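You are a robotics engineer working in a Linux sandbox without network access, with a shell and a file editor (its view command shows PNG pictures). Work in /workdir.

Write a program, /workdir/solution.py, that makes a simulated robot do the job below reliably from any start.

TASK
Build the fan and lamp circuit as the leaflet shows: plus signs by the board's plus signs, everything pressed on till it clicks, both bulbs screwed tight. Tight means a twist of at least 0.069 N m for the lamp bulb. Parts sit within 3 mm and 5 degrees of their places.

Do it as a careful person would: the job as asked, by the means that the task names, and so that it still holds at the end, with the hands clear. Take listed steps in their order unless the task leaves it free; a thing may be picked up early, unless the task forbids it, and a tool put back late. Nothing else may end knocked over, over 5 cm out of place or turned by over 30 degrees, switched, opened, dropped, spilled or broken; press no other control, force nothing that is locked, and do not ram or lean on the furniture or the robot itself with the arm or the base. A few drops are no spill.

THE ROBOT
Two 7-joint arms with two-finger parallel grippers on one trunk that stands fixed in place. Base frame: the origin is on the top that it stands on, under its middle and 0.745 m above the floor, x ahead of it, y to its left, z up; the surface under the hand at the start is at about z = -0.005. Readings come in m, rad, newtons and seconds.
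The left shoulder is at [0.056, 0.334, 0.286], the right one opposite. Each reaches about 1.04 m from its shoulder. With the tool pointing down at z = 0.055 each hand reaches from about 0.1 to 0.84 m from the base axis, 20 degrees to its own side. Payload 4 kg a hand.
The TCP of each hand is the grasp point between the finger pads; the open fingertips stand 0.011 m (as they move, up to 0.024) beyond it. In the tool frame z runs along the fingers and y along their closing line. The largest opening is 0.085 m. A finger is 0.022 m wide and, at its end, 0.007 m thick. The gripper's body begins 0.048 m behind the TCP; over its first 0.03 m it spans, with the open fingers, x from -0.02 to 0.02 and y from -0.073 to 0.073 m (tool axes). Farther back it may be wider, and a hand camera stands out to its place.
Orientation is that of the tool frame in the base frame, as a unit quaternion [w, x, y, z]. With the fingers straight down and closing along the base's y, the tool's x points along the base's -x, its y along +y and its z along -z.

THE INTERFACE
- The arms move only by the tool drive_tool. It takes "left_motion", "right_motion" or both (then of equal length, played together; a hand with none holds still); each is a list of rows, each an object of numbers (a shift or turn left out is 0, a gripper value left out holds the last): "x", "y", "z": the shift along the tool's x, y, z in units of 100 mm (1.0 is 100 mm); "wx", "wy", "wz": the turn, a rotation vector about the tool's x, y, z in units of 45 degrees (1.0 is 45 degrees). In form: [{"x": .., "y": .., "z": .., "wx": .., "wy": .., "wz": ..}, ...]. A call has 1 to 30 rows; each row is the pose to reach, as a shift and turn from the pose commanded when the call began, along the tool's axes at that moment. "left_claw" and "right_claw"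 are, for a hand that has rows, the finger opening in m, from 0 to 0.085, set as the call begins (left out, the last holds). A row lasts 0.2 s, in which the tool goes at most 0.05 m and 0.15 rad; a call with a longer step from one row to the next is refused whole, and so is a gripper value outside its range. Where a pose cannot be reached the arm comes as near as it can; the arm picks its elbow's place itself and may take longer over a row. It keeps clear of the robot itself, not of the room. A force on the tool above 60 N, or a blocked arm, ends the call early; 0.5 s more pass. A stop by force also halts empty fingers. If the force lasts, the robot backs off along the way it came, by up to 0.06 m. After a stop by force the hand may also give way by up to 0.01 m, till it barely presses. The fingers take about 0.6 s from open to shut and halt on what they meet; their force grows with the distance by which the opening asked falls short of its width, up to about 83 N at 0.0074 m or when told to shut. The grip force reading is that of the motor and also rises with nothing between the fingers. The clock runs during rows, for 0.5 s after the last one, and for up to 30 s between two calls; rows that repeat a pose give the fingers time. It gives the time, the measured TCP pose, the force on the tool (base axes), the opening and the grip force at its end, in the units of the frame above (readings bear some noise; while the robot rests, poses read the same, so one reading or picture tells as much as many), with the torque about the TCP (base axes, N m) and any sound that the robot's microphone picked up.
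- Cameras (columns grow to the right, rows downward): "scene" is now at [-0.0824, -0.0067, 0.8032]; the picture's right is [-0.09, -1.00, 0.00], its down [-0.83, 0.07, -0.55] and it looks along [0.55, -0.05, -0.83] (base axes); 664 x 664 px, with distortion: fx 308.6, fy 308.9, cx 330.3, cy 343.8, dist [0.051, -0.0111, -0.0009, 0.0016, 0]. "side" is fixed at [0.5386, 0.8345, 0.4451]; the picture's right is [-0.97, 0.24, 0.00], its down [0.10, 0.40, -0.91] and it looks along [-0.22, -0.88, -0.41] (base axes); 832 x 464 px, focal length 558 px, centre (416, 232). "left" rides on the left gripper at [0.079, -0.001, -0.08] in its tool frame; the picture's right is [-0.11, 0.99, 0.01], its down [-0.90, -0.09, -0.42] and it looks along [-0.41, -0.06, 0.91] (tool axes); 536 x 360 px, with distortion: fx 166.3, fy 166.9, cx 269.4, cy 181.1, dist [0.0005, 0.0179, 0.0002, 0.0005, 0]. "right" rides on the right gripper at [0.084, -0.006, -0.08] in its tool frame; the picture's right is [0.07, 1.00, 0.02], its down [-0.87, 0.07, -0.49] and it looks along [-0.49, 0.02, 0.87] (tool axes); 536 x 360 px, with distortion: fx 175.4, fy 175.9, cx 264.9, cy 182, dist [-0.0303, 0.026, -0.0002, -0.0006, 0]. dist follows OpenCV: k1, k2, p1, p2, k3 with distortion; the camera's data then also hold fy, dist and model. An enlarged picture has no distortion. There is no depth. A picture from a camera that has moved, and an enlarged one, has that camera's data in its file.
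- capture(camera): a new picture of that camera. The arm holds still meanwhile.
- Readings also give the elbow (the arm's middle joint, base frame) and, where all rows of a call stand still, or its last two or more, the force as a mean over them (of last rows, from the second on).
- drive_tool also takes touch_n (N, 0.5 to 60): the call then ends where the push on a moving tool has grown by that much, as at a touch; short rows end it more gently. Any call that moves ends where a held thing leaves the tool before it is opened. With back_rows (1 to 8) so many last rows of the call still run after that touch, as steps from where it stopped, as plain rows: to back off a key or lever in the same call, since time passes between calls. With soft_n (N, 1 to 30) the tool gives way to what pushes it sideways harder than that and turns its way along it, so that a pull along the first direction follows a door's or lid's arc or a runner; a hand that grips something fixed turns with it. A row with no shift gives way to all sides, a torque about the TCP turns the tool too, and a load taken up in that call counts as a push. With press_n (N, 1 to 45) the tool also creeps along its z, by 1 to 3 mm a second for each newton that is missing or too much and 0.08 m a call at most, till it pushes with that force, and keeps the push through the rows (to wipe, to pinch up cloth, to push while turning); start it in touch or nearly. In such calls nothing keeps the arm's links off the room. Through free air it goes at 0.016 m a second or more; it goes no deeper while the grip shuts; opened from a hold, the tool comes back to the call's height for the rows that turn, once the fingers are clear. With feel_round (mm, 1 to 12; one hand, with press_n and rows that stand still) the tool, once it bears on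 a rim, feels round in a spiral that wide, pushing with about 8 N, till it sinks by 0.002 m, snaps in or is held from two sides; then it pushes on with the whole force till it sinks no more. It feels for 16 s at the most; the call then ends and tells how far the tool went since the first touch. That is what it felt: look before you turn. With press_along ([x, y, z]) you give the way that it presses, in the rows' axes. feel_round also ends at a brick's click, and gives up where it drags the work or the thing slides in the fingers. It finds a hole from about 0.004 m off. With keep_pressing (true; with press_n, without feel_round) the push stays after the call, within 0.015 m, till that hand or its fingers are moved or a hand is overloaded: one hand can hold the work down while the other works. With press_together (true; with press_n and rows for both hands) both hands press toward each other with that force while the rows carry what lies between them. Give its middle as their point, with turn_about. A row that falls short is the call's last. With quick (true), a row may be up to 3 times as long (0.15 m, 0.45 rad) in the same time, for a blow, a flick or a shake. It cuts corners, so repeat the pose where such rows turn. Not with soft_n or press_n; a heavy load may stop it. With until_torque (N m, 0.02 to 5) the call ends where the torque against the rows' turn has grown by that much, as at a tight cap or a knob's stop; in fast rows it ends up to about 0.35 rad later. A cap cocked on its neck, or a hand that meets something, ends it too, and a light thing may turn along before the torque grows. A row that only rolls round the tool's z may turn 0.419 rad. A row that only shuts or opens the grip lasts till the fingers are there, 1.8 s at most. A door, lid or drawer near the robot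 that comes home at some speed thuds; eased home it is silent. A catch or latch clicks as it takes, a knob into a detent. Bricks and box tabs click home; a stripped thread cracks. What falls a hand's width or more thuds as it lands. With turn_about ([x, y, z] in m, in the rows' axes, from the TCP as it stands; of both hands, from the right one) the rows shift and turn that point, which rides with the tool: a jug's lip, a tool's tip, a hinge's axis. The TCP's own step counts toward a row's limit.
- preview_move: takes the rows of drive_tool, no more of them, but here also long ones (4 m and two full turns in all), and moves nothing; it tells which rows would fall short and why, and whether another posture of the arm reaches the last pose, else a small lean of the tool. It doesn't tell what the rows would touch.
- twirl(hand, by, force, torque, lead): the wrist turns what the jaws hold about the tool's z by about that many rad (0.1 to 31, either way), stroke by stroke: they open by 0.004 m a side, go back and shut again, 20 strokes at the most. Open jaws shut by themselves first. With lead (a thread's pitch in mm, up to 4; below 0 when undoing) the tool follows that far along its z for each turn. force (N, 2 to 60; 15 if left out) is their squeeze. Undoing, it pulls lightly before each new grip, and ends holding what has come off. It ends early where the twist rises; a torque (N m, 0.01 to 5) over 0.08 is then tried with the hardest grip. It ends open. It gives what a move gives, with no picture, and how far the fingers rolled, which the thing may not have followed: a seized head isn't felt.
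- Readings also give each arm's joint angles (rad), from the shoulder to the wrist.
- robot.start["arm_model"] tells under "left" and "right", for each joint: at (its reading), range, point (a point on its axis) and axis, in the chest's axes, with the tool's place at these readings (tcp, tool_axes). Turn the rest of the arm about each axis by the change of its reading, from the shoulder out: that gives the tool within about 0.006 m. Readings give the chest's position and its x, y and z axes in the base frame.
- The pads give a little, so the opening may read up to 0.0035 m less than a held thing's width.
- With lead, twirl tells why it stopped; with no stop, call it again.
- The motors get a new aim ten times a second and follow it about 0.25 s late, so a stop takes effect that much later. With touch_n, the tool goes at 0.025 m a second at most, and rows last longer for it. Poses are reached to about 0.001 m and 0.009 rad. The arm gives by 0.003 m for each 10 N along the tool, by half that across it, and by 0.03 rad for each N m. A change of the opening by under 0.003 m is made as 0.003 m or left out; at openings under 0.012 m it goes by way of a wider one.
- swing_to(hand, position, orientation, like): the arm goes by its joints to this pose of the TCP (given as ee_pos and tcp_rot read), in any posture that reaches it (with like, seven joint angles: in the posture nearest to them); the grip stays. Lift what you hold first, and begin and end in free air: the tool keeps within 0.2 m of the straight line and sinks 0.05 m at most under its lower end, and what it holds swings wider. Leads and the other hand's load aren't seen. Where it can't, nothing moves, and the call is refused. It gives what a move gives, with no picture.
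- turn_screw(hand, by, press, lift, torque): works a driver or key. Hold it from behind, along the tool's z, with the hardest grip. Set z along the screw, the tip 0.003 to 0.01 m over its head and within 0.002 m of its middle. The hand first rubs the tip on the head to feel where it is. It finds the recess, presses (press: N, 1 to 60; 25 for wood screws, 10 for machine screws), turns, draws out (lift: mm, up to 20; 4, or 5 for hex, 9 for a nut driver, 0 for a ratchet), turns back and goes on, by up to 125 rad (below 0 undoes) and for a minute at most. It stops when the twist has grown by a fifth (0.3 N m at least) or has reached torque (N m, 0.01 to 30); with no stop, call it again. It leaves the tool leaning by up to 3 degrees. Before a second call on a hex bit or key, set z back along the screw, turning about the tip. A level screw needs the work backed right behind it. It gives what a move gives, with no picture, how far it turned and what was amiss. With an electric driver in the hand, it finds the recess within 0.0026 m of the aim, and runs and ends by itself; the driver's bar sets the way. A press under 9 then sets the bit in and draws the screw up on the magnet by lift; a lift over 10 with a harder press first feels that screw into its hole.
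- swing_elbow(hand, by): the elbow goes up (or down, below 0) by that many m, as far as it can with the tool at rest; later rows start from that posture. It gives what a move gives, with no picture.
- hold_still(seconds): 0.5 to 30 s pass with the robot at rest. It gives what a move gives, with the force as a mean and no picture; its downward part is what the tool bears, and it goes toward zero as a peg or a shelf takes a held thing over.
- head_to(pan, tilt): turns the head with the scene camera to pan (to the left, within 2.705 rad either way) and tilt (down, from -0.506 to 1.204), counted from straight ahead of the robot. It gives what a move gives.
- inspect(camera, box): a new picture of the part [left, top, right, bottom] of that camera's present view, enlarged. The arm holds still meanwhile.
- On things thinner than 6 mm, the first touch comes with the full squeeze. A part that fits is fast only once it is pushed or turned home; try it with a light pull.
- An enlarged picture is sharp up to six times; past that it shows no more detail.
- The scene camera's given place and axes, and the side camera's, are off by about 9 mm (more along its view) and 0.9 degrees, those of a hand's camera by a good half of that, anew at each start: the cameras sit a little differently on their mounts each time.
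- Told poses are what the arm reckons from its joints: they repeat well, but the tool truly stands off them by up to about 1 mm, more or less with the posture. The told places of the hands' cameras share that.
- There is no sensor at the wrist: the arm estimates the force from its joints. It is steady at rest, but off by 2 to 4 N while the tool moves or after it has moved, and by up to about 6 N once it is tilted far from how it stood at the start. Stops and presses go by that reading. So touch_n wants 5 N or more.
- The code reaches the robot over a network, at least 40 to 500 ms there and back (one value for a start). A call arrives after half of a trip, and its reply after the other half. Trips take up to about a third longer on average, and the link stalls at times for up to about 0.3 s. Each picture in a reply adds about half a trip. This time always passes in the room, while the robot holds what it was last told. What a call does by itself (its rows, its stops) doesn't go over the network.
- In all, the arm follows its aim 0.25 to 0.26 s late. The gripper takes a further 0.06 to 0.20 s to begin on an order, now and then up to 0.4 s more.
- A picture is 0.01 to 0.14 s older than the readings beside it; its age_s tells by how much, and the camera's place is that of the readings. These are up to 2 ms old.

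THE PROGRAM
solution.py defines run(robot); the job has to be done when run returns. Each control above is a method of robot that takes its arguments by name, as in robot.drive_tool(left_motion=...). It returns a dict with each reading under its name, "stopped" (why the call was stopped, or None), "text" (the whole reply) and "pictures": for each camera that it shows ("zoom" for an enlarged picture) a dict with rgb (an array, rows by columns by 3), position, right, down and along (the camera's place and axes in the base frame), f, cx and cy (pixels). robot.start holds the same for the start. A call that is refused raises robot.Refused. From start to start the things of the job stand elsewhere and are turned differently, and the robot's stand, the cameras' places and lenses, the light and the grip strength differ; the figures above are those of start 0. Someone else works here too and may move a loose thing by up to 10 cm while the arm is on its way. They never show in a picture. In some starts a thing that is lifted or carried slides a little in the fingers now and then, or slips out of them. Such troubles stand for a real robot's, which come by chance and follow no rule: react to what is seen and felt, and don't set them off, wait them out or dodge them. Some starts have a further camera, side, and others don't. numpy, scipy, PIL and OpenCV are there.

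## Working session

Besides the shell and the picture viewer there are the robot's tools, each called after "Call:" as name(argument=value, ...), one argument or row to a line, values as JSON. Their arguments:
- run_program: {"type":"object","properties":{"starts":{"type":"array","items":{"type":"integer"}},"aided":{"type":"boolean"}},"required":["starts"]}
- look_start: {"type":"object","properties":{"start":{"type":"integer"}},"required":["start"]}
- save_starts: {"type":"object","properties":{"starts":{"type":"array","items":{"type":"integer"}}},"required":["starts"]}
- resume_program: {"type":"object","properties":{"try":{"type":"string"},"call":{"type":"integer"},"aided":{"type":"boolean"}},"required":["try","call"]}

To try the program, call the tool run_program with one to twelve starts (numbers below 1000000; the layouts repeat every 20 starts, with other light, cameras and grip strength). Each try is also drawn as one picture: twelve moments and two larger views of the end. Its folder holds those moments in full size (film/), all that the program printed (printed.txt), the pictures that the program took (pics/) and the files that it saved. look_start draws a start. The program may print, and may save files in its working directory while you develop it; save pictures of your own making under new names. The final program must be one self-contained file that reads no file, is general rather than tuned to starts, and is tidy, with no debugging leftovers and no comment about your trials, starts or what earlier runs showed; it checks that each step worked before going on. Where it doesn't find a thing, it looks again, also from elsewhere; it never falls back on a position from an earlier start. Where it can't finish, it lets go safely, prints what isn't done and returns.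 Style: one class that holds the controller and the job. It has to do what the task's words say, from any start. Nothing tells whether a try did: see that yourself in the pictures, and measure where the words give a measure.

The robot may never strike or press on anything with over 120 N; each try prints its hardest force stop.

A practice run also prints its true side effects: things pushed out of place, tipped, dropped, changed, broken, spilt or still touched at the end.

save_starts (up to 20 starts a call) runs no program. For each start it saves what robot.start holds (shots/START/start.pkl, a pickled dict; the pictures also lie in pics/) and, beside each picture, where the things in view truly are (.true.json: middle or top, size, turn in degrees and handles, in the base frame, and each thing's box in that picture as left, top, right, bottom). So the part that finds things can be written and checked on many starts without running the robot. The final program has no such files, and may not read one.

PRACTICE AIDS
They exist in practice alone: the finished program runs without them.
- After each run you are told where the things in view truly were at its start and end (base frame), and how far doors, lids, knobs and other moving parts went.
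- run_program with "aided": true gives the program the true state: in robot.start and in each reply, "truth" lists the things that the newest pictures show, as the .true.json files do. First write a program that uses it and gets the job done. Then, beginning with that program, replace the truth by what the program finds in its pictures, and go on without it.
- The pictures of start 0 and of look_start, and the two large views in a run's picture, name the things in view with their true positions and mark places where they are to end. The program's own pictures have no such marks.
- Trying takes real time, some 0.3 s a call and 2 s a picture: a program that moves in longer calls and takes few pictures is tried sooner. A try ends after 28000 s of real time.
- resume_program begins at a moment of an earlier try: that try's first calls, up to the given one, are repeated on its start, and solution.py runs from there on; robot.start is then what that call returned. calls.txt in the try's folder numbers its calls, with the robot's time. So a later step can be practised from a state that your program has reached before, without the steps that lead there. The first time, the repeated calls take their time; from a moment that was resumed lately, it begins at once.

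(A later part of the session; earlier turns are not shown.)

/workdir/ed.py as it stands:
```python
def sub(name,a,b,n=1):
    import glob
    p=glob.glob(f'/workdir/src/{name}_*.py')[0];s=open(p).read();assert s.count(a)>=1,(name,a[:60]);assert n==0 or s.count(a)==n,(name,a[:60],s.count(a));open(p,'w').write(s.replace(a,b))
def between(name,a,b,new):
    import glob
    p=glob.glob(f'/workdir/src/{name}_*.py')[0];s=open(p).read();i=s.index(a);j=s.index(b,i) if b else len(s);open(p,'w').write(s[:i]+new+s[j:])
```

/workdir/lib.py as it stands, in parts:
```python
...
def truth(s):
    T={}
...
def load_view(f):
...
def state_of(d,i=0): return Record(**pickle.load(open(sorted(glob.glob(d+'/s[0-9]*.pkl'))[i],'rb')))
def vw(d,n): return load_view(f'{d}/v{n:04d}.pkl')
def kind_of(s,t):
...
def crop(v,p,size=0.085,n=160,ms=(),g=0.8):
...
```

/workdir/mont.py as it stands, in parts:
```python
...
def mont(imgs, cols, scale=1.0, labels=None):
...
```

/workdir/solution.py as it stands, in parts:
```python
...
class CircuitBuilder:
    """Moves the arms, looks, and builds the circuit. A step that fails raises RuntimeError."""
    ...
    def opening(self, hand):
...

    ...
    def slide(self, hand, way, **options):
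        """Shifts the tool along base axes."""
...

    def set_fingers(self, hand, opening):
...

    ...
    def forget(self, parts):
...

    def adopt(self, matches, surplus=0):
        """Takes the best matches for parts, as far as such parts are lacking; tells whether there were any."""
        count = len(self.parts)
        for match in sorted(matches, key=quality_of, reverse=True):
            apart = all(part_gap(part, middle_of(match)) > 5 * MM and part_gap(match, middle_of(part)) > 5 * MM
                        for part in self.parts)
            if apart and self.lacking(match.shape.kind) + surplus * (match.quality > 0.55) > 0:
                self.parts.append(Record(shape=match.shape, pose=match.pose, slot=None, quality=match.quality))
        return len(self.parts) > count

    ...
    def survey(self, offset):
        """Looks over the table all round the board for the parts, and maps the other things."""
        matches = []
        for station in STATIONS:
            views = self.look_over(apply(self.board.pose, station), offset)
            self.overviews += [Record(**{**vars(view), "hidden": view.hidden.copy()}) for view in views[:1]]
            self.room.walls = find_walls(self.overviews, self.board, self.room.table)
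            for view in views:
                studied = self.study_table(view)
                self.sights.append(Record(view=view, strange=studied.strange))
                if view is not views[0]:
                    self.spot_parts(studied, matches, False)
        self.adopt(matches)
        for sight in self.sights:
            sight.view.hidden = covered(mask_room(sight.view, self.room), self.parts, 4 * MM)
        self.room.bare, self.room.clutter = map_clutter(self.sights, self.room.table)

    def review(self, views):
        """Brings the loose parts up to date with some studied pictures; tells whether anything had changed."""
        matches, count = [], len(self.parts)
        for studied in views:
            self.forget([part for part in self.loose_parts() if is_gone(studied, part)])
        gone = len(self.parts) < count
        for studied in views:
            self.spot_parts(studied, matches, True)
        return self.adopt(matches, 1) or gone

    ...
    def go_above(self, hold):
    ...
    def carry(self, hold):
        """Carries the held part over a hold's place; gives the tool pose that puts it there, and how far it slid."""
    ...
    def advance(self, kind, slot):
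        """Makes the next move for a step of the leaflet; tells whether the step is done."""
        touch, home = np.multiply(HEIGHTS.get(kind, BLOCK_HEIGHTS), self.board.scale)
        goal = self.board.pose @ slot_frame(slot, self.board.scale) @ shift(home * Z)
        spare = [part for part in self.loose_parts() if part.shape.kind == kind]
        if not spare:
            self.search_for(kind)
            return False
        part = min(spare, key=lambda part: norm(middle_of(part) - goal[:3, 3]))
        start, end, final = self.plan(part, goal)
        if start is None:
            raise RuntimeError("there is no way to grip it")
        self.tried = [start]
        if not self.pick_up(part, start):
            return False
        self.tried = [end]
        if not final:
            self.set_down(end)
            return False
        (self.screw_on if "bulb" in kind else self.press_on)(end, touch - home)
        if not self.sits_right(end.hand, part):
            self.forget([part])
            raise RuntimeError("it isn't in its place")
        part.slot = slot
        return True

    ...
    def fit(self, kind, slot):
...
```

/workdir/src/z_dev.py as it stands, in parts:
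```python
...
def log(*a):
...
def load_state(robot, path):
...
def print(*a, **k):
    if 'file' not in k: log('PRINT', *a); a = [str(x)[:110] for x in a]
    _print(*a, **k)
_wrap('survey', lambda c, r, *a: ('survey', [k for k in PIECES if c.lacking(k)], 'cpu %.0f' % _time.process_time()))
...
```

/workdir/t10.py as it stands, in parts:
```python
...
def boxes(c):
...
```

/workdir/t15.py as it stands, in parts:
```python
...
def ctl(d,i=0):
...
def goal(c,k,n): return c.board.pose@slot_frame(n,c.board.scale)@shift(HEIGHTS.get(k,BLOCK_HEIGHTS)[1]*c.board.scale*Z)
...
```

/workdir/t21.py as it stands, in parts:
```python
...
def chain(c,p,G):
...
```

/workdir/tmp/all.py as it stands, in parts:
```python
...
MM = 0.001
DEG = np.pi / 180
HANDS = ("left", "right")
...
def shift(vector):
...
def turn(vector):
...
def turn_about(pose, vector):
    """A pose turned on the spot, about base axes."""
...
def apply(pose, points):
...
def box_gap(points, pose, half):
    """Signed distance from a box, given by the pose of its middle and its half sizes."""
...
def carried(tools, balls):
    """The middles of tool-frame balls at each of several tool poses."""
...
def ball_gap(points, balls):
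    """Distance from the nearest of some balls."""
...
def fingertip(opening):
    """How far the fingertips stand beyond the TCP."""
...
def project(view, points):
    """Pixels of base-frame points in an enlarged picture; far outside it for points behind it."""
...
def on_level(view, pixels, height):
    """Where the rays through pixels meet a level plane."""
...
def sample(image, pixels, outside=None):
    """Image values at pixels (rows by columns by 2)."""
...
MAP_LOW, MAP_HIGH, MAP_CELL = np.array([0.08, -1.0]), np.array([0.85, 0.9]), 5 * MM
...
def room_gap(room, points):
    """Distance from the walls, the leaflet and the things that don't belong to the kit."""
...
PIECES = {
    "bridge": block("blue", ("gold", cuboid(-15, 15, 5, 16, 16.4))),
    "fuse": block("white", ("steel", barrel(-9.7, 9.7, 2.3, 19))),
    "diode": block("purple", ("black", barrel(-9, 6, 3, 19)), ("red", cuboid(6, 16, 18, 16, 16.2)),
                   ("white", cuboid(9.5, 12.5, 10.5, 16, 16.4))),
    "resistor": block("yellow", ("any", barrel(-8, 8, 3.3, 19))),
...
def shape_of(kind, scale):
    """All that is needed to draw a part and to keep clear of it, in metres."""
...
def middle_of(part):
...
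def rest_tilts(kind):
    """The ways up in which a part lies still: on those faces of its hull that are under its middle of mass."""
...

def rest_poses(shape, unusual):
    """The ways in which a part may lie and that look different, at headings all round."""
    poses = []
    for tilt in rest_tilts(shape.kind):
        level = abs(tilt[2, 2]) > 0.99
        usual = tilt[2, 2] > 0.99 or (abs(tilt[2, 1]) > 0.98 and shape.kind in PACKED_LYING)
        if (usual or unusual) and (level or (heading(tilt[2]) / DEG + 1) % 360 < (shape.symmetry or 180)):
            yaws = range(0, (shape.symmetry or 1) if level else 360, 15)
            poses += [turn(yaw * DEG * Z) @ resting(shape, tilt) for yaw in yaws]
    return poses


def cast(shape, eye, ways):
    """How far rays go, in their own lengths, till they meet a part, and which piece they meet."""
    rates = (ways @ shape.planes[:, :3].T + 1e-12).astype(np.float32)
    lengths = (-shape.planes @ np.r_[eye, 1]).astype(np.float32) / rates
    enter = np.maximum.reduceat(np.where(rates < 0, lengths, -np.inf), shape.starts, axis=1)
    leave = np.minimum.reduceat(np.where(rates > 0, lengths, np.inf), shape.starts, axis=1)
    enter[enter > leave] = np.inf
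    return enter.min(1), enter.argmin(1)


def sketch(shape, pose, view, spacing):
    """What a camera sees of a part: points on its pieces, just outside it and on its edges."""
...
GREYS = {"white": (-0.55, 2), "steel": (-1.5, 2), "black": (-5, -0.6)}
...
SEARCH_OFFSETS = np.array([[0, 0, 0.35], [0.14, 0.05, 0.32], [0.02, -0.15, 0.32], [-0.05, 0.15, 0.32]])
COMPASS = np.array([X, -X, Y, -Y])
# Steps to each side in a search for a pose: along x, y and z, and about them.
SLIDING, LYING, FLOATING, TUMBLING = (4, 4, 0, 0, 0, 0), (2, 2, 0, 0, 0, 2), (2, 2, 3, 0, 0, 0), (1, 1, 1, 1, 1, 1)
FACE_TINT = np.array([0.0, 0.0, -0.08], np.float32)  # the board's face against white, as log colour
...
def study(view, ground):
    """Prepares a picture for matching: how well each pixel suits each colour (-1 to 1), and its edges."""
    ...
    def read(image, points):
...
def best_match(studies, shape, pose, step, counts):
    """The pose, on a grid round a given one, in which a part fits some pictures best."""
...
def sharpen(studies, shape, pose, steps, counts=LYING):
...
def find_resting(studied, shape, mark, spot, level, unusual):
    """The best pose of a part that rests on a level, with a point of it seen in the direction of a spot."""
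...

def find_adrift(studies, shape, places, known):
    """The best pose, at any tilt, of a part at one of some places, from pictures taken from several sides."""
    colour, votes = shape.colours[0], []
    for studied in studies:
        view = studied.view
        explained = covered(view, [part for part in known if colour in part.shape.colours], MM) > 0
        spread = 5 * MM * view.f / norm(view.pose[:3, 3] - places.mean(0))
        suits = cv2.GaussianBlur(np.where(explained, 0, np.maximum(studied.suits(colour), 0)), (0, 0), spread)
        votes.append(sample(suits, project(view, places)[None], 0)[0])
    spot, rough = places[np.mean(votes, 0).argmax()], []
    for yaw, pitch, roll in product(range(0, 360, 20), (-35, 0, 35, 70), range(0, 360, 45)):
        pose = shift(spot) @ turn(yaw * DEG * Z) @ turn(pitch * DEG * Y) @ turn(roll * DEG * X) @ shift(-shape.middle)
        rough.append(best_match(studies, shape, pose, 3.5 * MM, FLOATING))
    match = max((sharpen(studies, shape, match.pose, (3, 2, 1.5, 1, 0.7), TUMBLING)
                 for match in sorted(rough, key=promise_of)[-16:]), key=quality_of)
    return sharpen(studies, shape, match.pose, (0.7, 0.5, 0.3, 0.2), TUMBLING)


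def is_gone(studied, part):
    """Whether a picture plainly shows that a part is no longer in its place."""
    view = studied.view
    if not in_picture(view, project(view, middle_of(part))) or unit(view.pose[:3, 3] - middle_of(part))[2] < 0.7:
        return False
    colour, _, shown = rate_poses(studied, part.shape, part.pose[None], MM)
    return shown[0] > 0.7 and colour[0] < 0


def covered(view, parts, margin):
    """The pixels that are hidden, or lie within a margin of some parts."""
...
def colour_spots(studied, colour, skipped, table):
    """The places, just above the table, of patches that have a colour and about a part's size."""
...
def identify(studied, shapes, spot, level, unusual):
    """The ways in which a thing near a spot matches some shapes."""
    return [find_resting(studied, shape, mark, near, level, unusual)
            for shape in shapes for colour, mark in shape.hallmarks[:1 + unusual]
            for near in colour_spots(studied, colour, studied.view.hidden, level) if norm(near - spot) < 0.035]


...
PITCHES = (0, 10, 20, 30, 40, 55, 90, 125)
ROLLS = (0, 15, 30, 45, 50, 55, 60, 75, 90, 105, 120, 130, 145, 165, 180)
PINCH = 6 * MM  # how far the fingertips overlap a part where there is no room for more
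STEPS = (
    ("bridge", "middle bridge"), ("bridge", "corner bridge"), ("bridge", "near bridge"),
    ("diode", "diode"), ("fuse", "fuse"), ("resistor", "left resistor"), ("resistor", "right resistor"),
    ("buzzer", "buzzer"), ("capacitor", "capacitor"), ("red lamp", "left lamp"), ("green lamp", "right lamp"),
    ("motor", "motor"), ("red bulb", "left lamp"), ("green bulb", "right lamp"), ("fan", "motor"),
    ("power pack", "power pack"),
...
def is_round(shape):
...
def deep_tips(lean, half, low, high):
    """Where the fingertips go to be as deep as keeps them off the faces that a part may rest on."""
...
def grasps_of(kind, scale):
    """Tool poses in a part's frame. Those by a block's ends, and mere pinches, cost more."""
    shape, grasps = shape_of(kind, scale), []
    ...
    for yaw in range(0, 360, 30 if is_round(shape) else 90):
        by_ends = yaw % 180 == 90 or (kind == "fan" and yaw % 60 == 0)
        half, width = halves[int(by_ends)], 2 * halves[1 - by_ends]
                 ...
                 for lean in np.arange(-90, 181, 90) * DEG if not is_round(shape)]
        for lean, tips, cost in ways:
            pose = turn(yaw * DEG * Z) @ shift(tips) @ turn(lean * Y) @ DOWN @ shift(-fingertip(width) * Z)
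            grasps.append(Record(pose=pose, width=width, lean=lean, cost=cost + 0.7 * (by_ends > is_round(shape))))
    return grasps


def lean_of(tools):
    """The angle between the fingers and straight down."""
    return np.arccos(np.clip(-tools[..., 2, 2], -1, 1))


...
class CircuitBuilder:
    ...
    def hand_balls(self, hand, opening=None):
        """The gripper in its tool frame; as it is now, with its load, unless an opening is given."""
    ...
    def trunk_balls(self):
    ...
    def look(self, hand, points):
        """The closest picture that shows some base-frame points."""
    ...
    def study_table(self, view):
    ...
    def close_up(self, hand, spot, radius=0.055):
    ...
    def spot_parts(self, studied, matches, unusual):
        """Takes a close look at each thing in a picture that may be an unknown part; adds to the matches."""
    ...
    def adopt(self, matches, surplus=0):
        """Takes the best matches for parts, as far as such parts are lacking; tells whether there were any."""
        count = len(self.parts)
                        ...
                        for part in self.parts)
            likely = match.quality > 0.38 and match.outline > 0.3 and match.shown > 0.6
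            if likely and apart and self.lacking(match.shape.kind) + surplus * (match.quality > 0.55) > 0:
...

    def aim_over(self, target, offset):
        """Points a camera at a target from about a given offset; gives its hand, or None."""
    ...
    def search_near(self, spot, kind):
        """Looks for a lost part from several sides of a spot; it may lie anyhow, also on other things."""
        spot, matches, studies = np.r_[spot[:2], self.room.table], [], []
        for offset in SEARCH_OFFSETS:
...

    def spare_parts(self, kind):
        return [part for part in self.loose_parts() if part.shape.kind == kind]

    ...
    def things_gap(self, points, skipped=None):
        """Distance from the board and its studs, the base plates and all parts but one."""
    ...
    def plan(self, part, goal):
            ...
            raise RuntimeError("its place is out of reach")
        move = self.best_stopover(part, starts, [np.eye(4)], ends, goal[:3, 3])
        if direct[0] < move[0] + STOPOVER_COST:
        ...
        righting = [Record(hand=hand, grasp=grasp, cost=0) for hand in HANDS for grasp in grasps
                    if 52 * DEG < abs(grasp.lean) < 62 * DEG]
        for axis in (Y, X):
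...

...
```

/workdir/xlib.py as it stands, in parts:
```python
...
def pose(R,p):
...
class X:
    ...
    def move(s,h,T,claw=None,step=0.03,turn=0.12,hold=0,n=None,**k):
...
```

```bash
cd /workdir && export OMP_NUM_THREADS=1; python - <<'E'
from ed import *
between('f','        by_ends = yaw','        for lean, tips, cost','''        by_ends = yaw % 180 == 90 and kind != "fan"
        half, width = halves[int(by_ends)], 2 * halves[1 - by_ends]
        leans = np.array(ROLLS if by_ends else PITCHES) * DEG
        ways = [(lean, deep_tips(lean, half, BLADE_TOP * scale * (kind == "fan"), 2 * halves[2]), 0)
                for lean in np.unique([leans, -leans]) if kind != "fan" or abs(lean) < 45 * DEG]
        if not is_round(shape):
            ways += [(lean, [(half - PINCH) * np.sin(lean), 0, halves[2] + (halves[2] - PINCH) * np.cos(lean)], 2.5)
                     for lean in np.arange(-90, 181, 90) * DEG]
        elif kind == "fan" and yaw % 120 == 0:
            ways += [(lean * DEG, np.multiply(BLADE_PINCH, scale), 2.5) for lean in (80, 95, 135)]
''')
sub('f','STEPS = (','BLADE_TOP, BLADE_PINCH = 7.5, (15, 0, 5.7)  # on the fan at scale 1\nSTEPS = (')
sub('d','def rest_poses','''def halfway_tilts(kind):
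    """Groups of tilts at which a part may be set down on its way to standing. Let go at a slant, the fan rights itself."""
    if kind == "fan":
        return [[turn(-angle * DEG * Y) @ turn(k * 120 * DEG * Z) for k in range(3)] for angle in (25, 40, 127)]
    groups = [[tilt for tilt in rest_tilts(kind) if abs(tilt[2, :3] @ axis) > 0.98] for axis in (Y, X)]
    return [tilts for tilts in groups if tilts]


def rest_poses''')
between('o','''                    if 52 * DEG''','                move = self','''                    if 52 * DEG < abs(grasp.lean) < 62 * DEG or shape.kind == "fan"]
        for tilts in halfway_tilts(shape.kind):
            if move[1] is None:
''')
E
python t21.py fan; cat > t22.py <<'E'
from t21 import *
import collections
R=np.random.default_rng(int(sys.argv[1]));N=collections.Counter()
for d in sys.argv[2:]:
  F=sorted(glob.glob(d+'/s[0-9]*.pkl'));c=ctl(d)
  for i,f in enumerate(F[:16]):
    s=state_of(d,i);c.parts=s.parts;c.state=s._state
    for p in c.parts:p.shape=shape_of(p.shape.kind,p.shape.scale)
    k,n=STEPS[i];G=goal(c,k,n);p=min(c.spare_parts(k),key=lambda p:norm(p.pose[:3,3]-G[:3,3]));old=p.pose
    for _ in range(2):
        for _ in range(99):
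            p.pose=shift(turn(R.uniform(0,7)*Z)[:3,0]*R.uniform(.05,.1))@turn_about(old,R.normal(0,.5)*Z);P=apply(p.pose,p.shape.corners)
            if min(c.things_gap(P,p).min(),room_gap(c.room,P).min(),ball_gap(P,c.trunk_balls()).min())>.01:break
        m=middle_of(p);t=chain(c,p,G);N[t[-4:] in('FAIL','LOOP')]+=1
        if t[-4:] in('FAIL','LOOP'):print(d[-3:],k,m.round(2),t,np.round([c.things_gap(P,p).min(),room_gap(c.room,P).min(),ball_gap(P,c.trunk_balls()).min()],3),flush=True)
print(N)
E
(python t22.py 1 runs/020_start12[135] & python t22.py 2 runs/020_start12[289]; wait)
```

```text
fan (127,5)R47/55p>L15/30 (180,90)L45/8p>L8/8p>L8/8p>L8/8p>L8/8p>LOOP (143,56)FAIL
123 red bulb [ 0.66 -0.3   0.01] FAIL [0.291 0.027 0.541]
123 red bulb [ 0.6  -0.26  0.01] FAIL [0.226 0.052 0.481]
Counter({False: 86, True: 2})
Counter({False: 96})
```

```bash
cd /workdir && export OMP_NUM_THREADS=1; python - <<'E'
from ed import *
between('o','''        righting = ''','        for tilts in','''        least, most = (0, 85) if shape.kind == "fan" else (52, 62)
        righting = [Record(hand=hand, grasp=grasp, cost=0) for hand in HANDS for grasp in grasps
                    if least <= abs(grasp.lean) / DEG <= most]
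''')
E
python t21.py fan; sed -i 's/3),flush=True)$/3),flush=True);why(c,p);cv2.imwrite("tmp\/a.png",topview(c,500))/' t22.py; python t22.py 1 runs/020_start12[13]
```

```text
fan (127,5)R47/55p>L15/30 (180,90)L45/8p>L47/55p>L15/10 (143,56)FAIL
123 red bulb [ 0.66 -0.3   0.01] FAIL [0.291 0.027 0.541]
red bulb left 45(-53)tc 50(-48)tc 55(-43)c 60(-38)c -60(+38)c -55(+43)c -50(+48)c -45(+53)c
red bulb right 45(-53)tc 50(-48)c 55(-43)c 60(-38)c 75(-23)c 90(-8)tc 105(+7)cj -105(-7)cj -90(+8)tc -75(+23)c -60(+38)c -55(+43)c -50(+48)c -45(+53)c
123 red bulb [ 0.6  -0.26  0.01] FAIL [0.226 0.052 0.481]
red bulb left 45(-53)tpc 50(-48)tpc 55(-43)c 60(-38)c 75(-23)c -75(+23)c -60(+38)c -55(+43)c -50(+48)c -45(+53)c
red bulb right 45(-53)tpc 50(-48)c 55(-43)c 60(-38)c 75(-23)c 90(-8)tc 105(+7)cj 120(+22)cj -120(-22)cj -105(-7)cj -90(+8)tc -75(+23)c -60(+38)c -55(+43)c -50(+48)c -45(+53)c
Counter({False: 62, True: 2})
```

View /workdir/tmp/a.png

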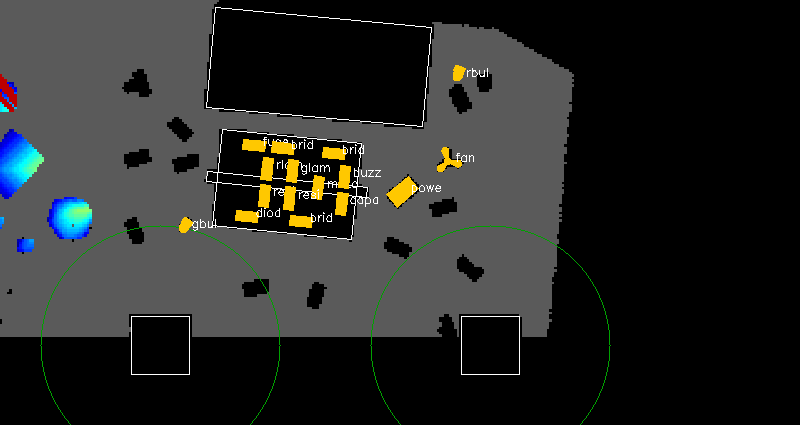

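```bash
cd /workdir && export OMP_NUM_THREADS=1; python - <<'E'
from ed import *
sub('f','''is_round(shape))))
    return grasps
''','''is_round(shape))))
    height = shape.corners[:, 2].max()
    for side, roll in product((1, -1) * (kind != "fan"), (0, np.pi)):
        tips = [0, side * (halves[1] - 5 * MM), height / 2]
        pose = shift(tips) @ turn(-side * 90 * DEG * X) @ turn(roll * Z) @ shift(-fingertip(height) * Z)
        grasps.append(Record(pose=pose, width=height, lean=90 * DEG, cost=4))
    return grasps
''')
sub('f',"Those by a block's ends, and mere pinches, cost more.","Mere pinches, and those by the ends or by top and underside, cost more.")
E
cat > t23.py <<'E'
# replay the survey's close-ups with the present code
from t15 import *
for d in sys.argv[1:]:
    c=ctl(d);s=int(d[-3:]);n1=c._n;n0=c.sights[0].view.n;S={x.view.n for x in c.sights};c.parts=[];M=[];t0=time.time()
    shapes=[shape_of(k,c.board.scale) for k in PIECES]
    for f in sorted(glob.glob(d+'/v0*.pkl')):
        n=int(f[-8:-4])
        if n0<n<n1 and n not in S:
            v=load_view(f);M+=identify(c.study_table(v),shapes,on_level(v,np.array(v.rgb.shape[1::-1])/2,c.room.table+.012),c.room.table,False)
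    c.adopt(M);T=[(kind_of(s,t),t['centre']) for t in truth(s) if t['name']!='leaflet']
    ok=lambda m:any(k==m.shape.kind and norm((middle_of(m)-p)[:2])<.022 for k,p in T)
    away=lambda m:all(norm((middle_of(m)-p)[:2])>.04 for k,p in T)
    print(s,len(c.parts),[p.shape.kind for p in c.parts if not ok(p)],'min',min((round(float(p.quality),2),p.shape.kind) for p in c.parts),'false',sorted((round(float(m.quality),2),round(float(m.outline),2),m.shape.kind) for m in M if away(m) and m.outline>.3 and m.shown>.6)[-2:],'%.0fs'%(time.time()-t0),flush=True)
E
(python t23.py runs/020_start12[1-5] & python t23.py runs/020_start12[6-9] runs/020_start130; wait);  python t22.py 1 runs/020_start12[13] | grep -v "^red"
```

```text
126 16 [] min (0.54, 'power pack') false [(0.1, 0.39, 'motor'), (0.11, 0.31, 'motor')] 16s
121 16 [] min (0.56, 'red bulb') false [(0.43, 0.34, 'red bulb'), (0.44, 0.37, 'red bulb')] 23s
127 16 [] min (0.61, 'green bulb') false [(0.21, 0.64, 'buzzer'), (0.27, 0.35, 'red bulb')] 14s
128 16 [] min (0.61, 'green lamp') false [(0.32, 0.87, 'motor'), (0.35, 1.01, 'motor')] 21s
122 16 [] min (0.52, 'red bulb') false [(0.32, 0.56, 'diode'), (0.32, 0.56, 'diode')] 34s
129 16 [] min (0.59, 'buzzer') false [(0.29, 0.68, 'motor'), (0.32, 0.6, 'red bulb')] 18s
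123 16 [] min (0.62, 'green lamp') false [(0.33, 0.72, 'resistor'), (0.41, 0.37, 'fuse')] 21s
130 16 [] min (0.56, 'green bulb') false [(0.34, 0.3, 'fuse'), (0.34, 0.31, 'fuse')] 31s
124 16 [] min (0.59, 'green bulb') false [(0.3, 0.57, 'diode'), (0.32, 0.31, 'red bulb')] 22s
125 16 [] min (0.6, 'green lamp') false [(0.25, 0.67, 'fuse'), (0.27, 0.71, 'fuse')] 29s
123 red bulb [ 0.66 -0.3   0.01] FAIL [0.291 0.027 0.541]
123 red bulb [ 0.6  -0.26  0.01] FAIL [0.226 0.052 0.481]
Counter({False: 62, True: 2})
```

```bash
cd /workdir && export OMP_NUM_THREADS=1; cat > t24.py <<'E'
from t21 import *
np.set_printoptions(precision=1,suppress=True,linewidth=200)
c=ctl('runs/020_start123')
for k in ('red bulb','motor'):
  p=c.spare_parts(k)[0]
  for g in grasps_of(k,c.board.scale):
    T=p.pose@g.pose
    if lean_of(T)<.3 and abs(T[2,1])<.3:
        b=c.hand_balls('right',g.width+16*MM);print(k,round(g.lean/DEG),g.cost,((carried(T[None],b)[0,:,2]-b[:,3]).min()-c.room.table)/MM)
E
python t24.py
```

```text
red bulb 90 0.0 1.355890614429943
red bulb 105 0.0 4.36806584497175
red bulb -105 0.0 4.368065844971746
red bulb -90 0.0 1.355890614429943
red bulb 90 4 2.0835724751781735
red bulb 90 4 2.0835724751781735
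motor 75 0.7 5.575016834992157
motor 90 0.7 4.897357085881817
motor 105 0.7 5.5750168349921605
motor 90 3.2 17.074867091422462
motor -105 0.7 5.575016834992157
motor -90 0.7 4.897357085881811
motor -75 0.7 5.575016834992153
motor -90 3.2 17.07486709142246
motor 90 4 7.982852150298113
motor 90 4 7.982852150298113
```

```bash
cd /workdir && export OMP_NUM_THREADS=1; python - <<'E'
from ed import *
between('f','    for side, roll in','        grasps.append(Record(pose=pose, width=height','''    for yaw, roll in product((-22, 0, 22, 158, 180, 202) * (kind != "fan"), (0, np.pi)):
        pose = shift(height / 2 * Z) @ turn(yaw * DEG * Z) @ turn(90 * DEG * X) @ turn(roll * Z)
        pose = pose @ shift((2.5 * MM - fingertip(height)) * Z)
''')
sub('n','def adopt(self, matches, surplus=0):','def adopt(self, matches, least, surplus=0):')
sub('n','match.quality > 0.38 and','match.quality > least and')
sub('n','''        self.adopt(matches)
        for sight''','''        self.adopt(matches, 0.46)
        for sight''')
sub('n','self.adopt(matches, 1)','self.adopt(matches, 0.42, 1)')
sub('n','self.adopt(matches)','self.adopt(matches, 0.36)')
sub('p','''        if start is None:
''','''        if start is None:
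            self.forget([part])
''')
E
python t22.py 1 runs/020_start12[13] | cut -c1-300
cat > x8.py <<'E'

# drop tests: let go of each part once, at a given stage
def _drop_run(path, where, steps):
    def run(robot):
        try:
            c = load_state(robot, path); carry = c.carry; R = np.random.default_rng(5); todo = [None]
            def dropping(hold):
                tool = carry(hold)
                if todo[0]:
                    todo[0] = None; h = hold.hand
                    if where == 'table': c.go_above(c.held[h].hold)
                    else: c.slide(h, np.r_[R.normal(0, .02, 2), -R.uniform(0, .04)])
                    c.set_fingers(h, c.opening(h) + .02); c.set_fingers(h, 0)
                    raise RuntimeError('DROPPED')
                return tool
            CircuitBuilder.carry = lambda s, hold: dropping(hold)
            for _ in range(steps): todo[0] = 1; c.fit(*c.to_do[0]); c.to_do.pop(0)
        except Exception: log(_tb.format_exc()); print('EXC')
    return run
E
sed -i "s/a = \[str(x)\[:110\] for x in a\]/a = [str(x)[:60] for x in a]/; s/^    _print(\*a, \*\*k)/    if 'file' in k or a[0].startswith(('The c', 'Stopped', 'EXC', 'While')): _print(*a, **k)/" src/z_dev.py
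ls runs/020_start123/s0* | head -1; (cat src/*.py x8.py; echo "run=_drop_run('/workdir/$(ls runs/020_start123/s0* | head -1)','board',16)") > solution.py; python -c "import solution"
```

```text
123 red bulb [ 0.66 -0.3   0.01] FAIL [0.291 0.027 0.541]
red bulb left 45(-53)tc 50(-48)tc 55(-43)c 60(-38)c -60(+38)c -55(+43)c -50(+48)c -45(+53)c
red bulb right 45(-53)tc 50(-48)c 55(-43)c 60(-38)c 75(-23)c 90(-8)tc 105(+7)cj -105(-7)cj -90(+8)tc -75(+23)c -60(+38)c -55(+43)c -50(+48)c -45(+53)c 90(-22)c 90(+22)c 90(+0)c 90(+0)c 90(+22)cj 90(-22)cj
Counter({False: 63, True: 1})
runs/020_start123/s0151.pkl
```

Call:
resume_program(
  try="020_start123",
  call=151,
  aided=true,
)

```text
start 123: the program ran to its end; ended at 2214 s after 887 calls; force stops 0; side effects: cb fuse was dropped, not set down; picture: runs/021_start123/film.png
truly, at the start (base frame, m): bridge block middle [0.434, 0.376, 0.007], turned -74.0 degrees; bridge block middle [0.256, -0.143, 0.007], turned 66.0 degrees; bridge block middle [0.175, 0.138, 0.007], turned 103.0 degrees; fuse block middle [0.214, -0.285, 0.009], turned 48.0 degrees; diode block middle [0.16, 0.02, 0.01], turned 161.0 degrees; resistor block middle [0.492, 0.291, 0.01], turned -45.0 degrees; resistor block middle [0.552, -0.269, 0.01], turned 116.0 degrees; capacitor block middle [0.094, -0.239, 0.01], turned 107.0 degrees; buzzer block middle [0.336, -0.236, 0.012], turned 17.0 degrees; lamp block middle [0.425, 0.279, 0.011], turned 17.0 degrees; lamp block middle [0.289, 0.381, 0.011], turned -67.0 degrees; motor block middle [0.576, 0.384, 0.01], turned 108.0 degrees; lamp bulb middle [0.581, -0.316, 0.009], turned -109.0 degrees; lamp bulb middle [0.299, 0.282, 0.009], turned -144.0 degrees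; fan middle [0.434, -0.243, 0.011], turned 15.0 degrees; power pack middle [0.367, -0.153, 0.014], turned 40.0 degrees
truly, at the end (base frame, m): bridge block middle [0.307, 0.048, 0.02], turned -96.0 degrees; bridge block middle [0.444, -0.017, 0.02], turned -96.0 degrees; bridge block middle [0.455, 0.085, 0.02], turned 84.0 degrees; fuse block middle [0.433, 0.177, 0.023], turned 92.0 degrees; diode block middle [0.318, 0.156, 0.023], turned -96.0 degrees; resistor block middle [0.492, 0.291, 0.01], turned -45.0 degrees; resistor block middle [0.552, -0.269, 0.01], turned 116.0 degrees; capacitor block middle [0.094, -0.239, 0.01], turned 107.0 degrees; buzzer block middle [0.336, -0.236, 0.012], turned 17.0 degrees; lamp block middle [0.425, 0.279, 0.011], turned 17.0 degrees; lamp block middle [0.289, 0.381, 0.011], turned -67.0 degrees; motor block middle [0.576, 0.384, 0.01], turned 108.0 degrees; lamp bulb middle [0.581, -0.316, 0.009], turned -109.0 degrees; lamp bulb middle [0.299, 0.282, 0.009], turned -144.0 degrees; fan middle [0.434, -0.243, 0.011], turned 15.0 degrees; power pack middle [0.367, -0.153, 0.014], turned 40.0 degrees
EXC
```

```bash
cd /workdir && cat > lb <<'E'
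#!/bin/bash
./lg $1 ${2:-200} | grep -vE "^ (review False|SEAT.*snap|SITS)|^SAVED|feel_round=4.*snap|^END|touch_n=7.*STOP touch|twirl|measure off [01]" | sed -E 's/ play 16//g; s/ shown 1.00//; s/array//g; s/; trying again//; s/ +/ /g; s/lean //g; s/np.float64//g'
E
chmod +x lb; ./lb 021
```

```text
PLAN bridge right 0 at [0.175 0.138] -> right 0 at [0.455 0.085] w 20.4 True
 held TRUE [ 0.4 -0.2 -0.4] tilt 0/0
 #163 t=275.2 drive R claw=0.0405 n=1 p=[0.4384,0.0586,0.1293] F=[-0.1,0.0,-0.3] w=0.0403 g=0.0 | heard: thud
PRINT bridge: DROPPED
 FOUND [('bridge', ([0.439, 0.065, 0.02 ]), ([-0., 0., 1.]), '0.70', (([ 0., -0., -0.]), 0))]
PLAN bridge left 10 at [0.439 0.065] -> left 10 at [0.455 0.085] w 20.4 True
 held TRUE [ 0.2 0.3 -0.8] tilt 4/0
PLAN bridge left 0 at [ 0.256 -0.144] -> left 0 at [ 0.444 -0.017] w 20.4 True
 held TRUE [ 0.1 -0.2 -0.7] tilt 0/0
PRINT bridge: DROPPED
 FOUND [('bridge', ([0.5 , 0.023, 0.008]), ([-0.01, 0.02, -1. ]), '0.77', (([-0., 0., -0.]), 180))]
PLAN bridge left -36 at [0.5 0.023] -> left 55 at [ 0.133 -0.14 ] w 44.7 False
PRINT bridge: the other arm is in the way
 held TRUE [-0.4 -0.2 1.2] tilt 180/179
PLAN bridge left -36 at [0.5 0.023] -> left 55 at [ 0.147 -0.14 ] w 44.7 False
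 held TRUE [0.2 0. 1.3] tilt 88/90
PLAN bridge left -35 at [ 0.147 -0.14 ] -> left 55 at [ 0.2 -0.18] w 44.7 False
 held TRUE [-0.2 0.6 0.1] tilt 0/0
PLAN bridge left 0 at [ 0.2 -0.18] -> left 0 at [ 0.444 -0.017] w 20.4 True
 held TRUE [ 0.3 -0. 0.1] tilt 0/0
PLAN bridge left 0 at [0.435 0.376] -> left 0 at [0.307 0.048] w 20.4 True
 held TRUE [ 0.3 -0.3 -1. ] tilt 0/0
 #304 t=588.7 drive L claw=0.0405 n=1 p=[0.2965,0.033,0.1482] F=[0.5,-1.0,-2.2] w=0.0403 g=0.0 | heard: thud
PRINT bridge: DROPPED
 FOUND [('bridge', ([0.157, 0.074, 0.006]), ([0., 0., 1.]), '0.78', (([0. , 0.001, 0. ]), 0))]
PLAN bridge right 0 at [0.157 0.074] -> right 0 at [0.307 0.048] w 20.4 True
 held TRUE [ 0.3 -0.5 -0.4] tilt 0/0
PLAN diode right 0 at [0.16 0.02] -> right 0 at [0.319 0.157] w 20.4 True
 held TRUE [-0.4 -0.5 -0.1] tilt 0/0
 #349 t=695.6 drive R claw=0.0409 n=1 p=[0.3508,0.1619,0.1403] F=[-1.4,-1.8,-1.0] w=0.041 g=0.0 | heard: thud
PRINT diode: DROPPED
 FOUND [('diode', ([0.343, 0.151, 0.023]), ([0.03, 1. , 0.01]), '0.71', (([-0., -0., 0.]), 90))]
PLAN diode right -30 at [0.35 0.154] -> right 60 at [0.46 0.44] w 44.7 False
 held TRUE [-0.7 0.1 -0.5] tilt 0/0
PLAN diode left 0 at [0.46 0.44] -> left 0 at [0.319 0.157] w 20.4 True
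 held TRUE [ 0.7 -0.2 -0.6] tilt 1/0
PLAN fuse left 10 at [ 0.215 -0.285] -> left 10 at [0.461 0.142] w 20.4 True
 held TRUE [-0.5 0.4 -0.4] tilt 0/0
PRINT fuse: DROPPED
 FOUND []
 FOUND []
 review True ('fuse', ([0.319, 0.476, 0.009]))
PLAN fuse None -> None w None False
PRINT fuse: there is no way to grip it
 FOUND []
 review True ('fuse', ([-0.047, 0.171, 0.009]))
PLAN fuse right -35 at [-0.039 0.17 ] -> right 55 at [0.2 0.2] w 44.7 False
PRINT fuse: there is no clear path
PLAN fuse right 45 at [-0.039 0.17 ] -> right -45 at [ 0.18 -0.1 ] w 44.7 False
PRINT fuse: there is no clear path
PLAN fuse left -30 at [-0.039 0.17 ] -> left 60 at [ 0.18 -0.1 ] w 44.7 False
 review True ('fuse', ([-0.083, 0.148, 0.009]))
PLAN fuse right -35 at [-0.09 0.149] -> right 55 at [ 0.18 -0.1 ] w 44.7 False
 measure off 56.2 col 0.69 out 0.29 shown 0.81
PLAN fuse right 0 at [-0.065 0.152] -> right 0 at [0.194 0.204] w 44.7 False
 review True ('power pack', ([-0.07 , 0.045, 0.015])) power pack
PLAN fuse right 0 at [-0.065 0.152] -> right 0 at [0.194 0.076] w 44.7 False
PRINT fuse: it no longer lies as it did
 FOUND [('fuse', ([-0.038, 0.281, 0.01 ]), ([ 0. , 0.47, -0.88]), '0.61', (([ 0.472, -0.104, 0.015]), 0))]
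PLAN fuse left -32 at [-0.034 0.28 ] -> left 30 at [0.196 0.074] w 44.7 False
 review True ('power pack', ([-0.07 , 0.045, 0.015])) fuse power pack
 FOUND [('fuse', ([-0.062, 0.179, 0.009]), ([0., 1., 0.]), '0.63', (([ 0.495, -0.004, 0.014]), 0))]
PLAN fuse right 0 at [-0.063 0.171] -> right 0 at [0.193 0.2 ] w 44.7 False
PRINT fuse: it no longer lies as it did
 FOUND [('fuse', ([-0.064, 0.195, 0.009]), ([0., 1., 0.]), '0.65', (([ 0.497, -0.015, 0.014]), 0))]
PLAN fuse right 0 at [-0.063 0.202] -> right 0 at [0.194 0.204] w 44.7 False
PRINT fuse: it no longer lies as it did
 FOUND [('fuse', ([-0.063, 0.207, 0.009]), ([0., 1., 0.]), '0.65', (([ 0.496, -0.027, 0.014]), 0))]
PLAN fuse right 0 at [-0.062 0.214] -> right 0 at [0.196 0.206] w 44.7 False
PRINT fuse: it no longer lies as it did
 FOUND [('fuse', ([-0.066, 0.184, 0.009]), ([0., 1., 0.]), '0.61', (([ 0.499, -0.005, 0.014]), 0))]
PLAN fuse right 0 at [-0.065 0.192] -> right 0 at [0.196 0.206] w 44.7 False
PRINT fuse: it no longer lies as it did
 FOUND [('fuse', ([-0.064, 0.199, 0.009]), ([0., 1., 0.]), '0.65', (([ 0.497, -0.019, 0.014]), 0))]
PLAN fuse right 0 at [-0.063 0.206] -> right 0 at [0.196 0.206] w 20.0 False
 measure off 5.9 col 0.71 out 0.42 shown 0.97
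Traceback (most recent call last):
 File "solution.py", line 2102, in run
 for _ in range(steps): todo[0] = 1; c.fit(*c.to_do[0]); c.to_do.pop(0)
 ~~~~~^^^^^^^^^^^^^
 File "solution.py", line 2059, in g
 r = f(self, *a, **k)
 File "solution.py", line 1927, in fit
 raise RuntimeError(f"{kind}: {reason}")
RuntimeError: fuse: it no longer lies as it did

PRINT EXC
```

```bash
cd /workdir && export OMP_NUM_THREADS=1; python - <<'E'
from ed import *
between('e','def find_adrift','def is_gone','''def colour_votes(studied, colour, places, known):
    """How much of a colour shows in the direction of some places, apart from known parts."""
    view = studied.view
    explained = covered(view, [part for part in known if colour in part.shape.colours], MM) > 0
    spread = 5 * MM * view.f / norm(view.pose[:3, 3] - places.mean(0))
    suits = cv2.GaussianBlur(np.where(explained, 0, np.maximum(studied.suits(colour), 0)), (0, 0), spread)
    return sample(suits, project(view, places)[None], 0)[0]


def find_adrift(studies, shape, spot, counts):
    """The best pose, at any tilt, of a part near a spot, from pictures taken from several sides."""
    rough = []
    for yaw, pitch, roll in product(range(0, 360, 20), (-35, 0, 35, 70), range(0, 360, 45)):
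        if shape.symmetry % 180 or shape.symmetry == 360 or roll <= 180:
            tilt = turn(yaw * DEG * Z) @ turn(pitch * DEG * Y) @ turn(roll * DEG * X)
            rough.append(best_match(studies, shape, shift(spot) @ tilt @ shift(-shape.middle), 3.5 * MM, counts))
    match = max((sharpen(studies, shape, match.pose, (3, 2, 1.5, 1, 0.7), TUMBLING)
                 for match in sorted(rough, key=quality_of)[-24:]), key=quality_of)
    return sharpen(studies, shape, match.pose, (0.7, 0.5, 0.3, 0.2), TUMBLING)


''')
sub('e','def is_gone','''def wood_around(studied, match):
    """The share of a match's surroundings in which a picture shows the bare top."""
    view = studied.view
    pixels = project(view, apply(match.pose, sketch(match.shape, match.pose, view, 3 * MM).halo))[None]
    return np.mean((sample(studied.strange, pixels, 1) < 0.9) & (sample(view.hidden, pixels, 1) == 0))


def is_gone''')
E
grep -A40 "fuse: DROPPED" runs/021_start123/log.txt | grep -E "swing|picture|FOUND" | awk '{printf "%s%s ", $1, substr($2,1,1)}'; cat > t25.py <<'E'
from t15 import *
np.set_printoptions(precision=3,suppress=True,linewidth=200)
d='runs/021_start123';c=ctl(d,-1);c.parts=[p for p in c.parts if p.shape.kind!='fuse'];sh=shape_of('fuse',c.board.scale)
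L=open(d+'/log.txt').read().split('fuse: DROPPED')[1].split('FOUND')[0].split('\n')
N=[int(b.split()[0][1:]) for a,b in zip(L,L[1:]) if 'swing' in a and 'picture' in b];V=[vw(d,n) for n in N];S=[study(v,v.palette.wood) for v in V]
P=np.array([.433,.177,.021]);t=time.time();m=find_adrift(S,sh,P,FLOATING);print(middle_of(m),m.colour,m.outline,m.quality,time.time()-t)
cv2.imwrite('tmp/a.png',mont([crop(v,P,.16,300,[m]) for v in V],4))
E
python t25.py
```

```text
#421t #422p #423p #424t #425p #426p #427t #428p #429p #430t #431p #432p FOUND[ #433t #434p #435p #436t #437p #438p #439t #440p #441p #442t #443p #444p FOUND[ #445t #446p #447p #448p #449p #450p #451p #452p #453p #454p #455p #456p #457p [0.432 0.177 0.02 ] 0.5501308315761224 0.4577792190095733 0.5039550252928479 19.795963764190674
```

View /workdir/tmp/a.png

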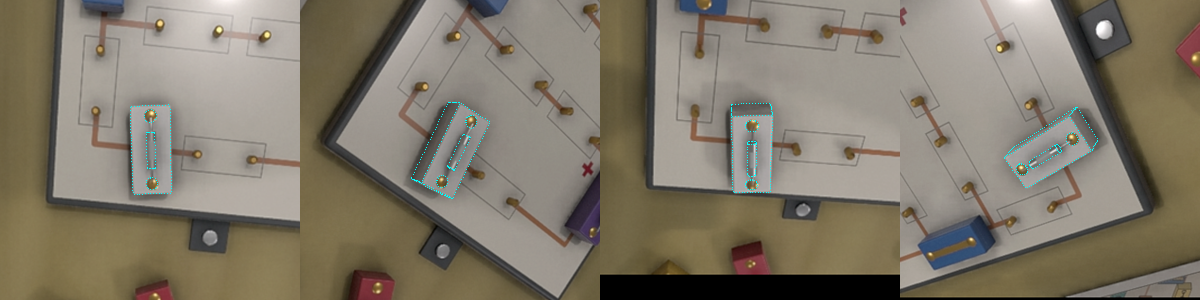

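```bash
cd /workdir && export OMP_NUM_THREADS=1; sed -i '$d' t25.py; sed -i '$d' t25.py; cat >> t25.py <<'E'
t=time.time();P=np.r_[.45,.15,c.board.pose[2,3]+.003]
M=[best_match(S,sh,shift(P)@p,3*MM,(22,22,1,0,0,0)) for p in rest_poses(sh,True)];print(time.time()-t)
M=[sharpen(S,sh,m.pose,(2,1.5,1,.7),TUMBLING) for m in sorted(M,key=quality_of)[-24:]]
for m in M[-10:]:print(middle_of(m),'%.2f %.2f'%(m.colour,m.outline))
E
python t25.py
```

```text
31.778045177459717
[0.42  0.096 0.022] 0.70 0.12
[0.473 0.138 0.017] 0.73 0.16
[0.431 0.177 0.023] 0.59 0.24
[0.465 0.192 0.018] 0.67 0.15
[0.473 0.143 0.017] 0.71 0.20
[0.473 0.139 0.017] 0.73 0.19
[0.431 0.177 0.022] 0.60 0.29
[0.431 0.175 0.022] 0.59 0.22
[0.43  0.177 0.021] 0.58 0.24
[0.432 0.177 0.02 ] 0.57 0.44
```

```bash
cd /workdir && export OMP_NUM_THREADS=1; python - <<'E'
from ed import *
between('e','def find_adrift','def wood_around','''def crispness_of(match):
    return match.colour + 2 * match.outline


def find_adrift(studies, shape, starts, counts):
    """The best pose, at any tilt, of a part near one of some poses, from pictures taken from several sides."""
    rough = sorted((best_match(studies, shape, pose, 3.3 * MM, counts) for pose in starts), key=crispness_of)
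    match = max((sharpen(studies, shape, match.pose, (3, 2, 1.5, 1, 0.7), TUMBLING) for match in rough[-24:]),
                key=crispness_of)
    return sharpen(studies, shape, match.pose, (0.7, 0.5, 0.3, 0.2), TUMBLING)


''')
sub('e','SLIDING, LYING, FLOATING, TUMBLING = (4, 4, 0, 0, 0, 0), (2, 2, 0, 0, 0, 2), (2, 2, 3, 0, 0, 0), (1, 1, 1, 1, 1, 1)','''SWEEPING, SLIDING, LYING = (25, 25, 1, 0, 0, 0), (4, 4, 0, 0, 0, 0), (2, 2, 0, 0, 0, 2)
FLOATING, TUMBLING = (2, 2, 3, 0, 0, 0), (1, 1, 1, 1, 1, 1)''')
sub('d','def cast','''def tumbled_poses(shape):
    """Poses at all kinds of tilts and headings, with the part's middle at the origin."""
    rolls = range(0, 181 if shape.symmetry in (0, 180) else 360, 45)
    return [turn(yaw * DEG * Z) @ turn(pitch * DEG * Y) @ turn(roll * DEG * X) @ shift(-shape.middle)
            for yaw, pitch, roll in product(range(0, 360, 20), (-70, -35, 0, 35, 70), rolls)]


def cast''')
between('n','''        spot, matches, studies = ''','    def spare_parts','''        shape, spot = shape_of(kind, self.board.scale), np.r_[spot[:2], self.room.table]
        matches, studies = [], []
        for offset in SEARCH_OFFSETS:
            hand = self.aim_over(spot, 0.85 * offset)
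            if hand:
                view = self.look(hand, spot + 0.13 * COMPASS)
                studies.append(study(view, view.palette.wood))
                self.spot_parts(self.close_up(hand, spot, 0.18), matches, True)
        places = spot + np.mgrid[-0.12:0.12:0.005, -0.12:0.12:0.005, 0.01:0.06:0.005].reshape(3, -1).T
        places = places[(self.things_gap(places) > 4 * MM) & (room_gap(self.room, places) > 4 * MM)
                        & (places[:, 0] > MAP_LOW[0])]
        if len(studies) > 1 and len(places):
            votes = np.mean([colour_votes(studied, shape.colours[0], places, self.parts) for studied in studies], 0)
            matches.append(find_adrift(studies, shape, shift(places[votes.argmax()]) @ tumbled_poses(shape), FLOATING))
            if shape.colours[0] in GREYS and box_gap(spot, *self.room.boxes[0]) < 0.05:
                on_board = shift(np.r_[spot[:2], self.board.pose[2, 3] + 3 * MM]) @ rest_poses(shape, True)
                matches.append(find_adrift(studies, shape, on_board, SWEEPING))
        self.adopt(matches, 0.36)

''')
sub('e','''    return [find_resting(studied, shape, mark, near, level, unusual)
            for shape in shapes for colour, mark in shape.hallmarks[:1 + unusual]
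            for near in colour_spots(studied, colour, studied.view.hidden, level) if norm(near - spot) < 0.035]
''','''    matches = [find_resting(studied, shape, mark, near, level, unusual)
               for shape in shapes for colour, mark in shape.hallmarks[:1 + unusual]
               for near in colour_spots(studied, colour, studied.view.hidden, level) if norm(near - spot) < 0.035]
    for match in matches:
        match.wood = wood_around(studied, match)
    return matches
''')
E
cat > t26.py <<'E'
from t15 import *
import collections
G=collections.defaultdict(list);B=[]
for d in sys.argv[2:]:
    c=ctl(d);s=int(d[-3:]);n1=c._n;n0=c.sights[0].view.n;S={x.view.n for x in c.sights};c.parts=[];M=[]
    shapes=[shape_of(k,c.board.scale) for k in PIECES]
    if '021' in d: n0,n1=444,700;shapes=[shape_of(k,c.board.scale) for k in ('fuse','power pack','buzzer')]
    for f in sorted(glob.glob(d+'/v0*.pkl')):
        n=int(f[-8:-4])
        if n0<n<n1 and n not in S:
            v=load_view(f)
            if v.f>600:M+=identify(c.study_table(v),shapes,on_level(v,np.array(v.rgb.shape[1::-1])/2,c.room.table+.012),c.room.table,'021' in d)
    T=[(kind_of(s,t),t['centre']) for t in truth(s) if t['name']!='leaflet']
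    for m in M:
        r=[round(float(x),2) for x in (m.quality,m.outline,m.shown,m.wood)]
        if m.quality<.36 or m.outline<.3 or m.shown<.6:continue
        if any(k==m.shape.kind and norm((middle_of(m)-p)[:2])<.022 for k,p in T):
            if m.quality>.46:G[m.shape.kind].append(r)
        elif all(norm((middle_of(m)-p)[:2])>.04 for k,p in T):B.append((m.shape.kind,*r))
print({k:np.min(v,0)[1:].tolist() for k,v in G.items()});print(sorted(B,key=lambda b:-b[4])[:22])
E
(python t26.py 0 runs/020_start12[1-5] & python t26.py 0 runs/021_start123; wait)
```

```text
{'bridge': [0.66, 1.0, 0.83], 'green bulb': [0.41, 1.0, 1.0], 'power pack': [0.67, 1.0, 0.95], 'resistor': [0.5, 0.93, 0.81], 'fan': [0.56, 1.0, 1.0], 'diode': [0.56, 1.0, 0.67], 'motor': [0.48, 0.91, 0.68], 'green lamp': [0.67, 1.0, 1.0], 'red lamp': [0.66, 1.0, 0.99], 'capacitor': [0.52, 1.0, 1.0], 'buzzer': [0.48, 1.0, 1.0], 'red bulb': [0.38, 1.0, 1.0], 'fuse': [0.57, 1.0, 1.0]}
[('red bulb', 0.43, 0.34, 0.84, 0.66), ('red bulb', 0.44, 0.37, 0.84, 0.62), ('fuse', 0.41, 0.37, 0.86, 0.2)]
{}
[('power pack', 0.46, 0.87, 1.0, 0.56), ('power pack', 0.47, 0.89, 1.0, 0.55), ('power pack', 0.37, 1.03, 1.0, 0.54), ('fuse', 0.44, 1.09, 1.0, 0.46), ('fuse', 0.39, 0.99, 0.96, 0.43), ('power pack', 0.63, 1.29, 1.0, 0.33), ('power pack', 0.39, 1.11, 0.79, 0.31), ('power pack', 0.45, 0.88, 0.86, 0.25)]
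```

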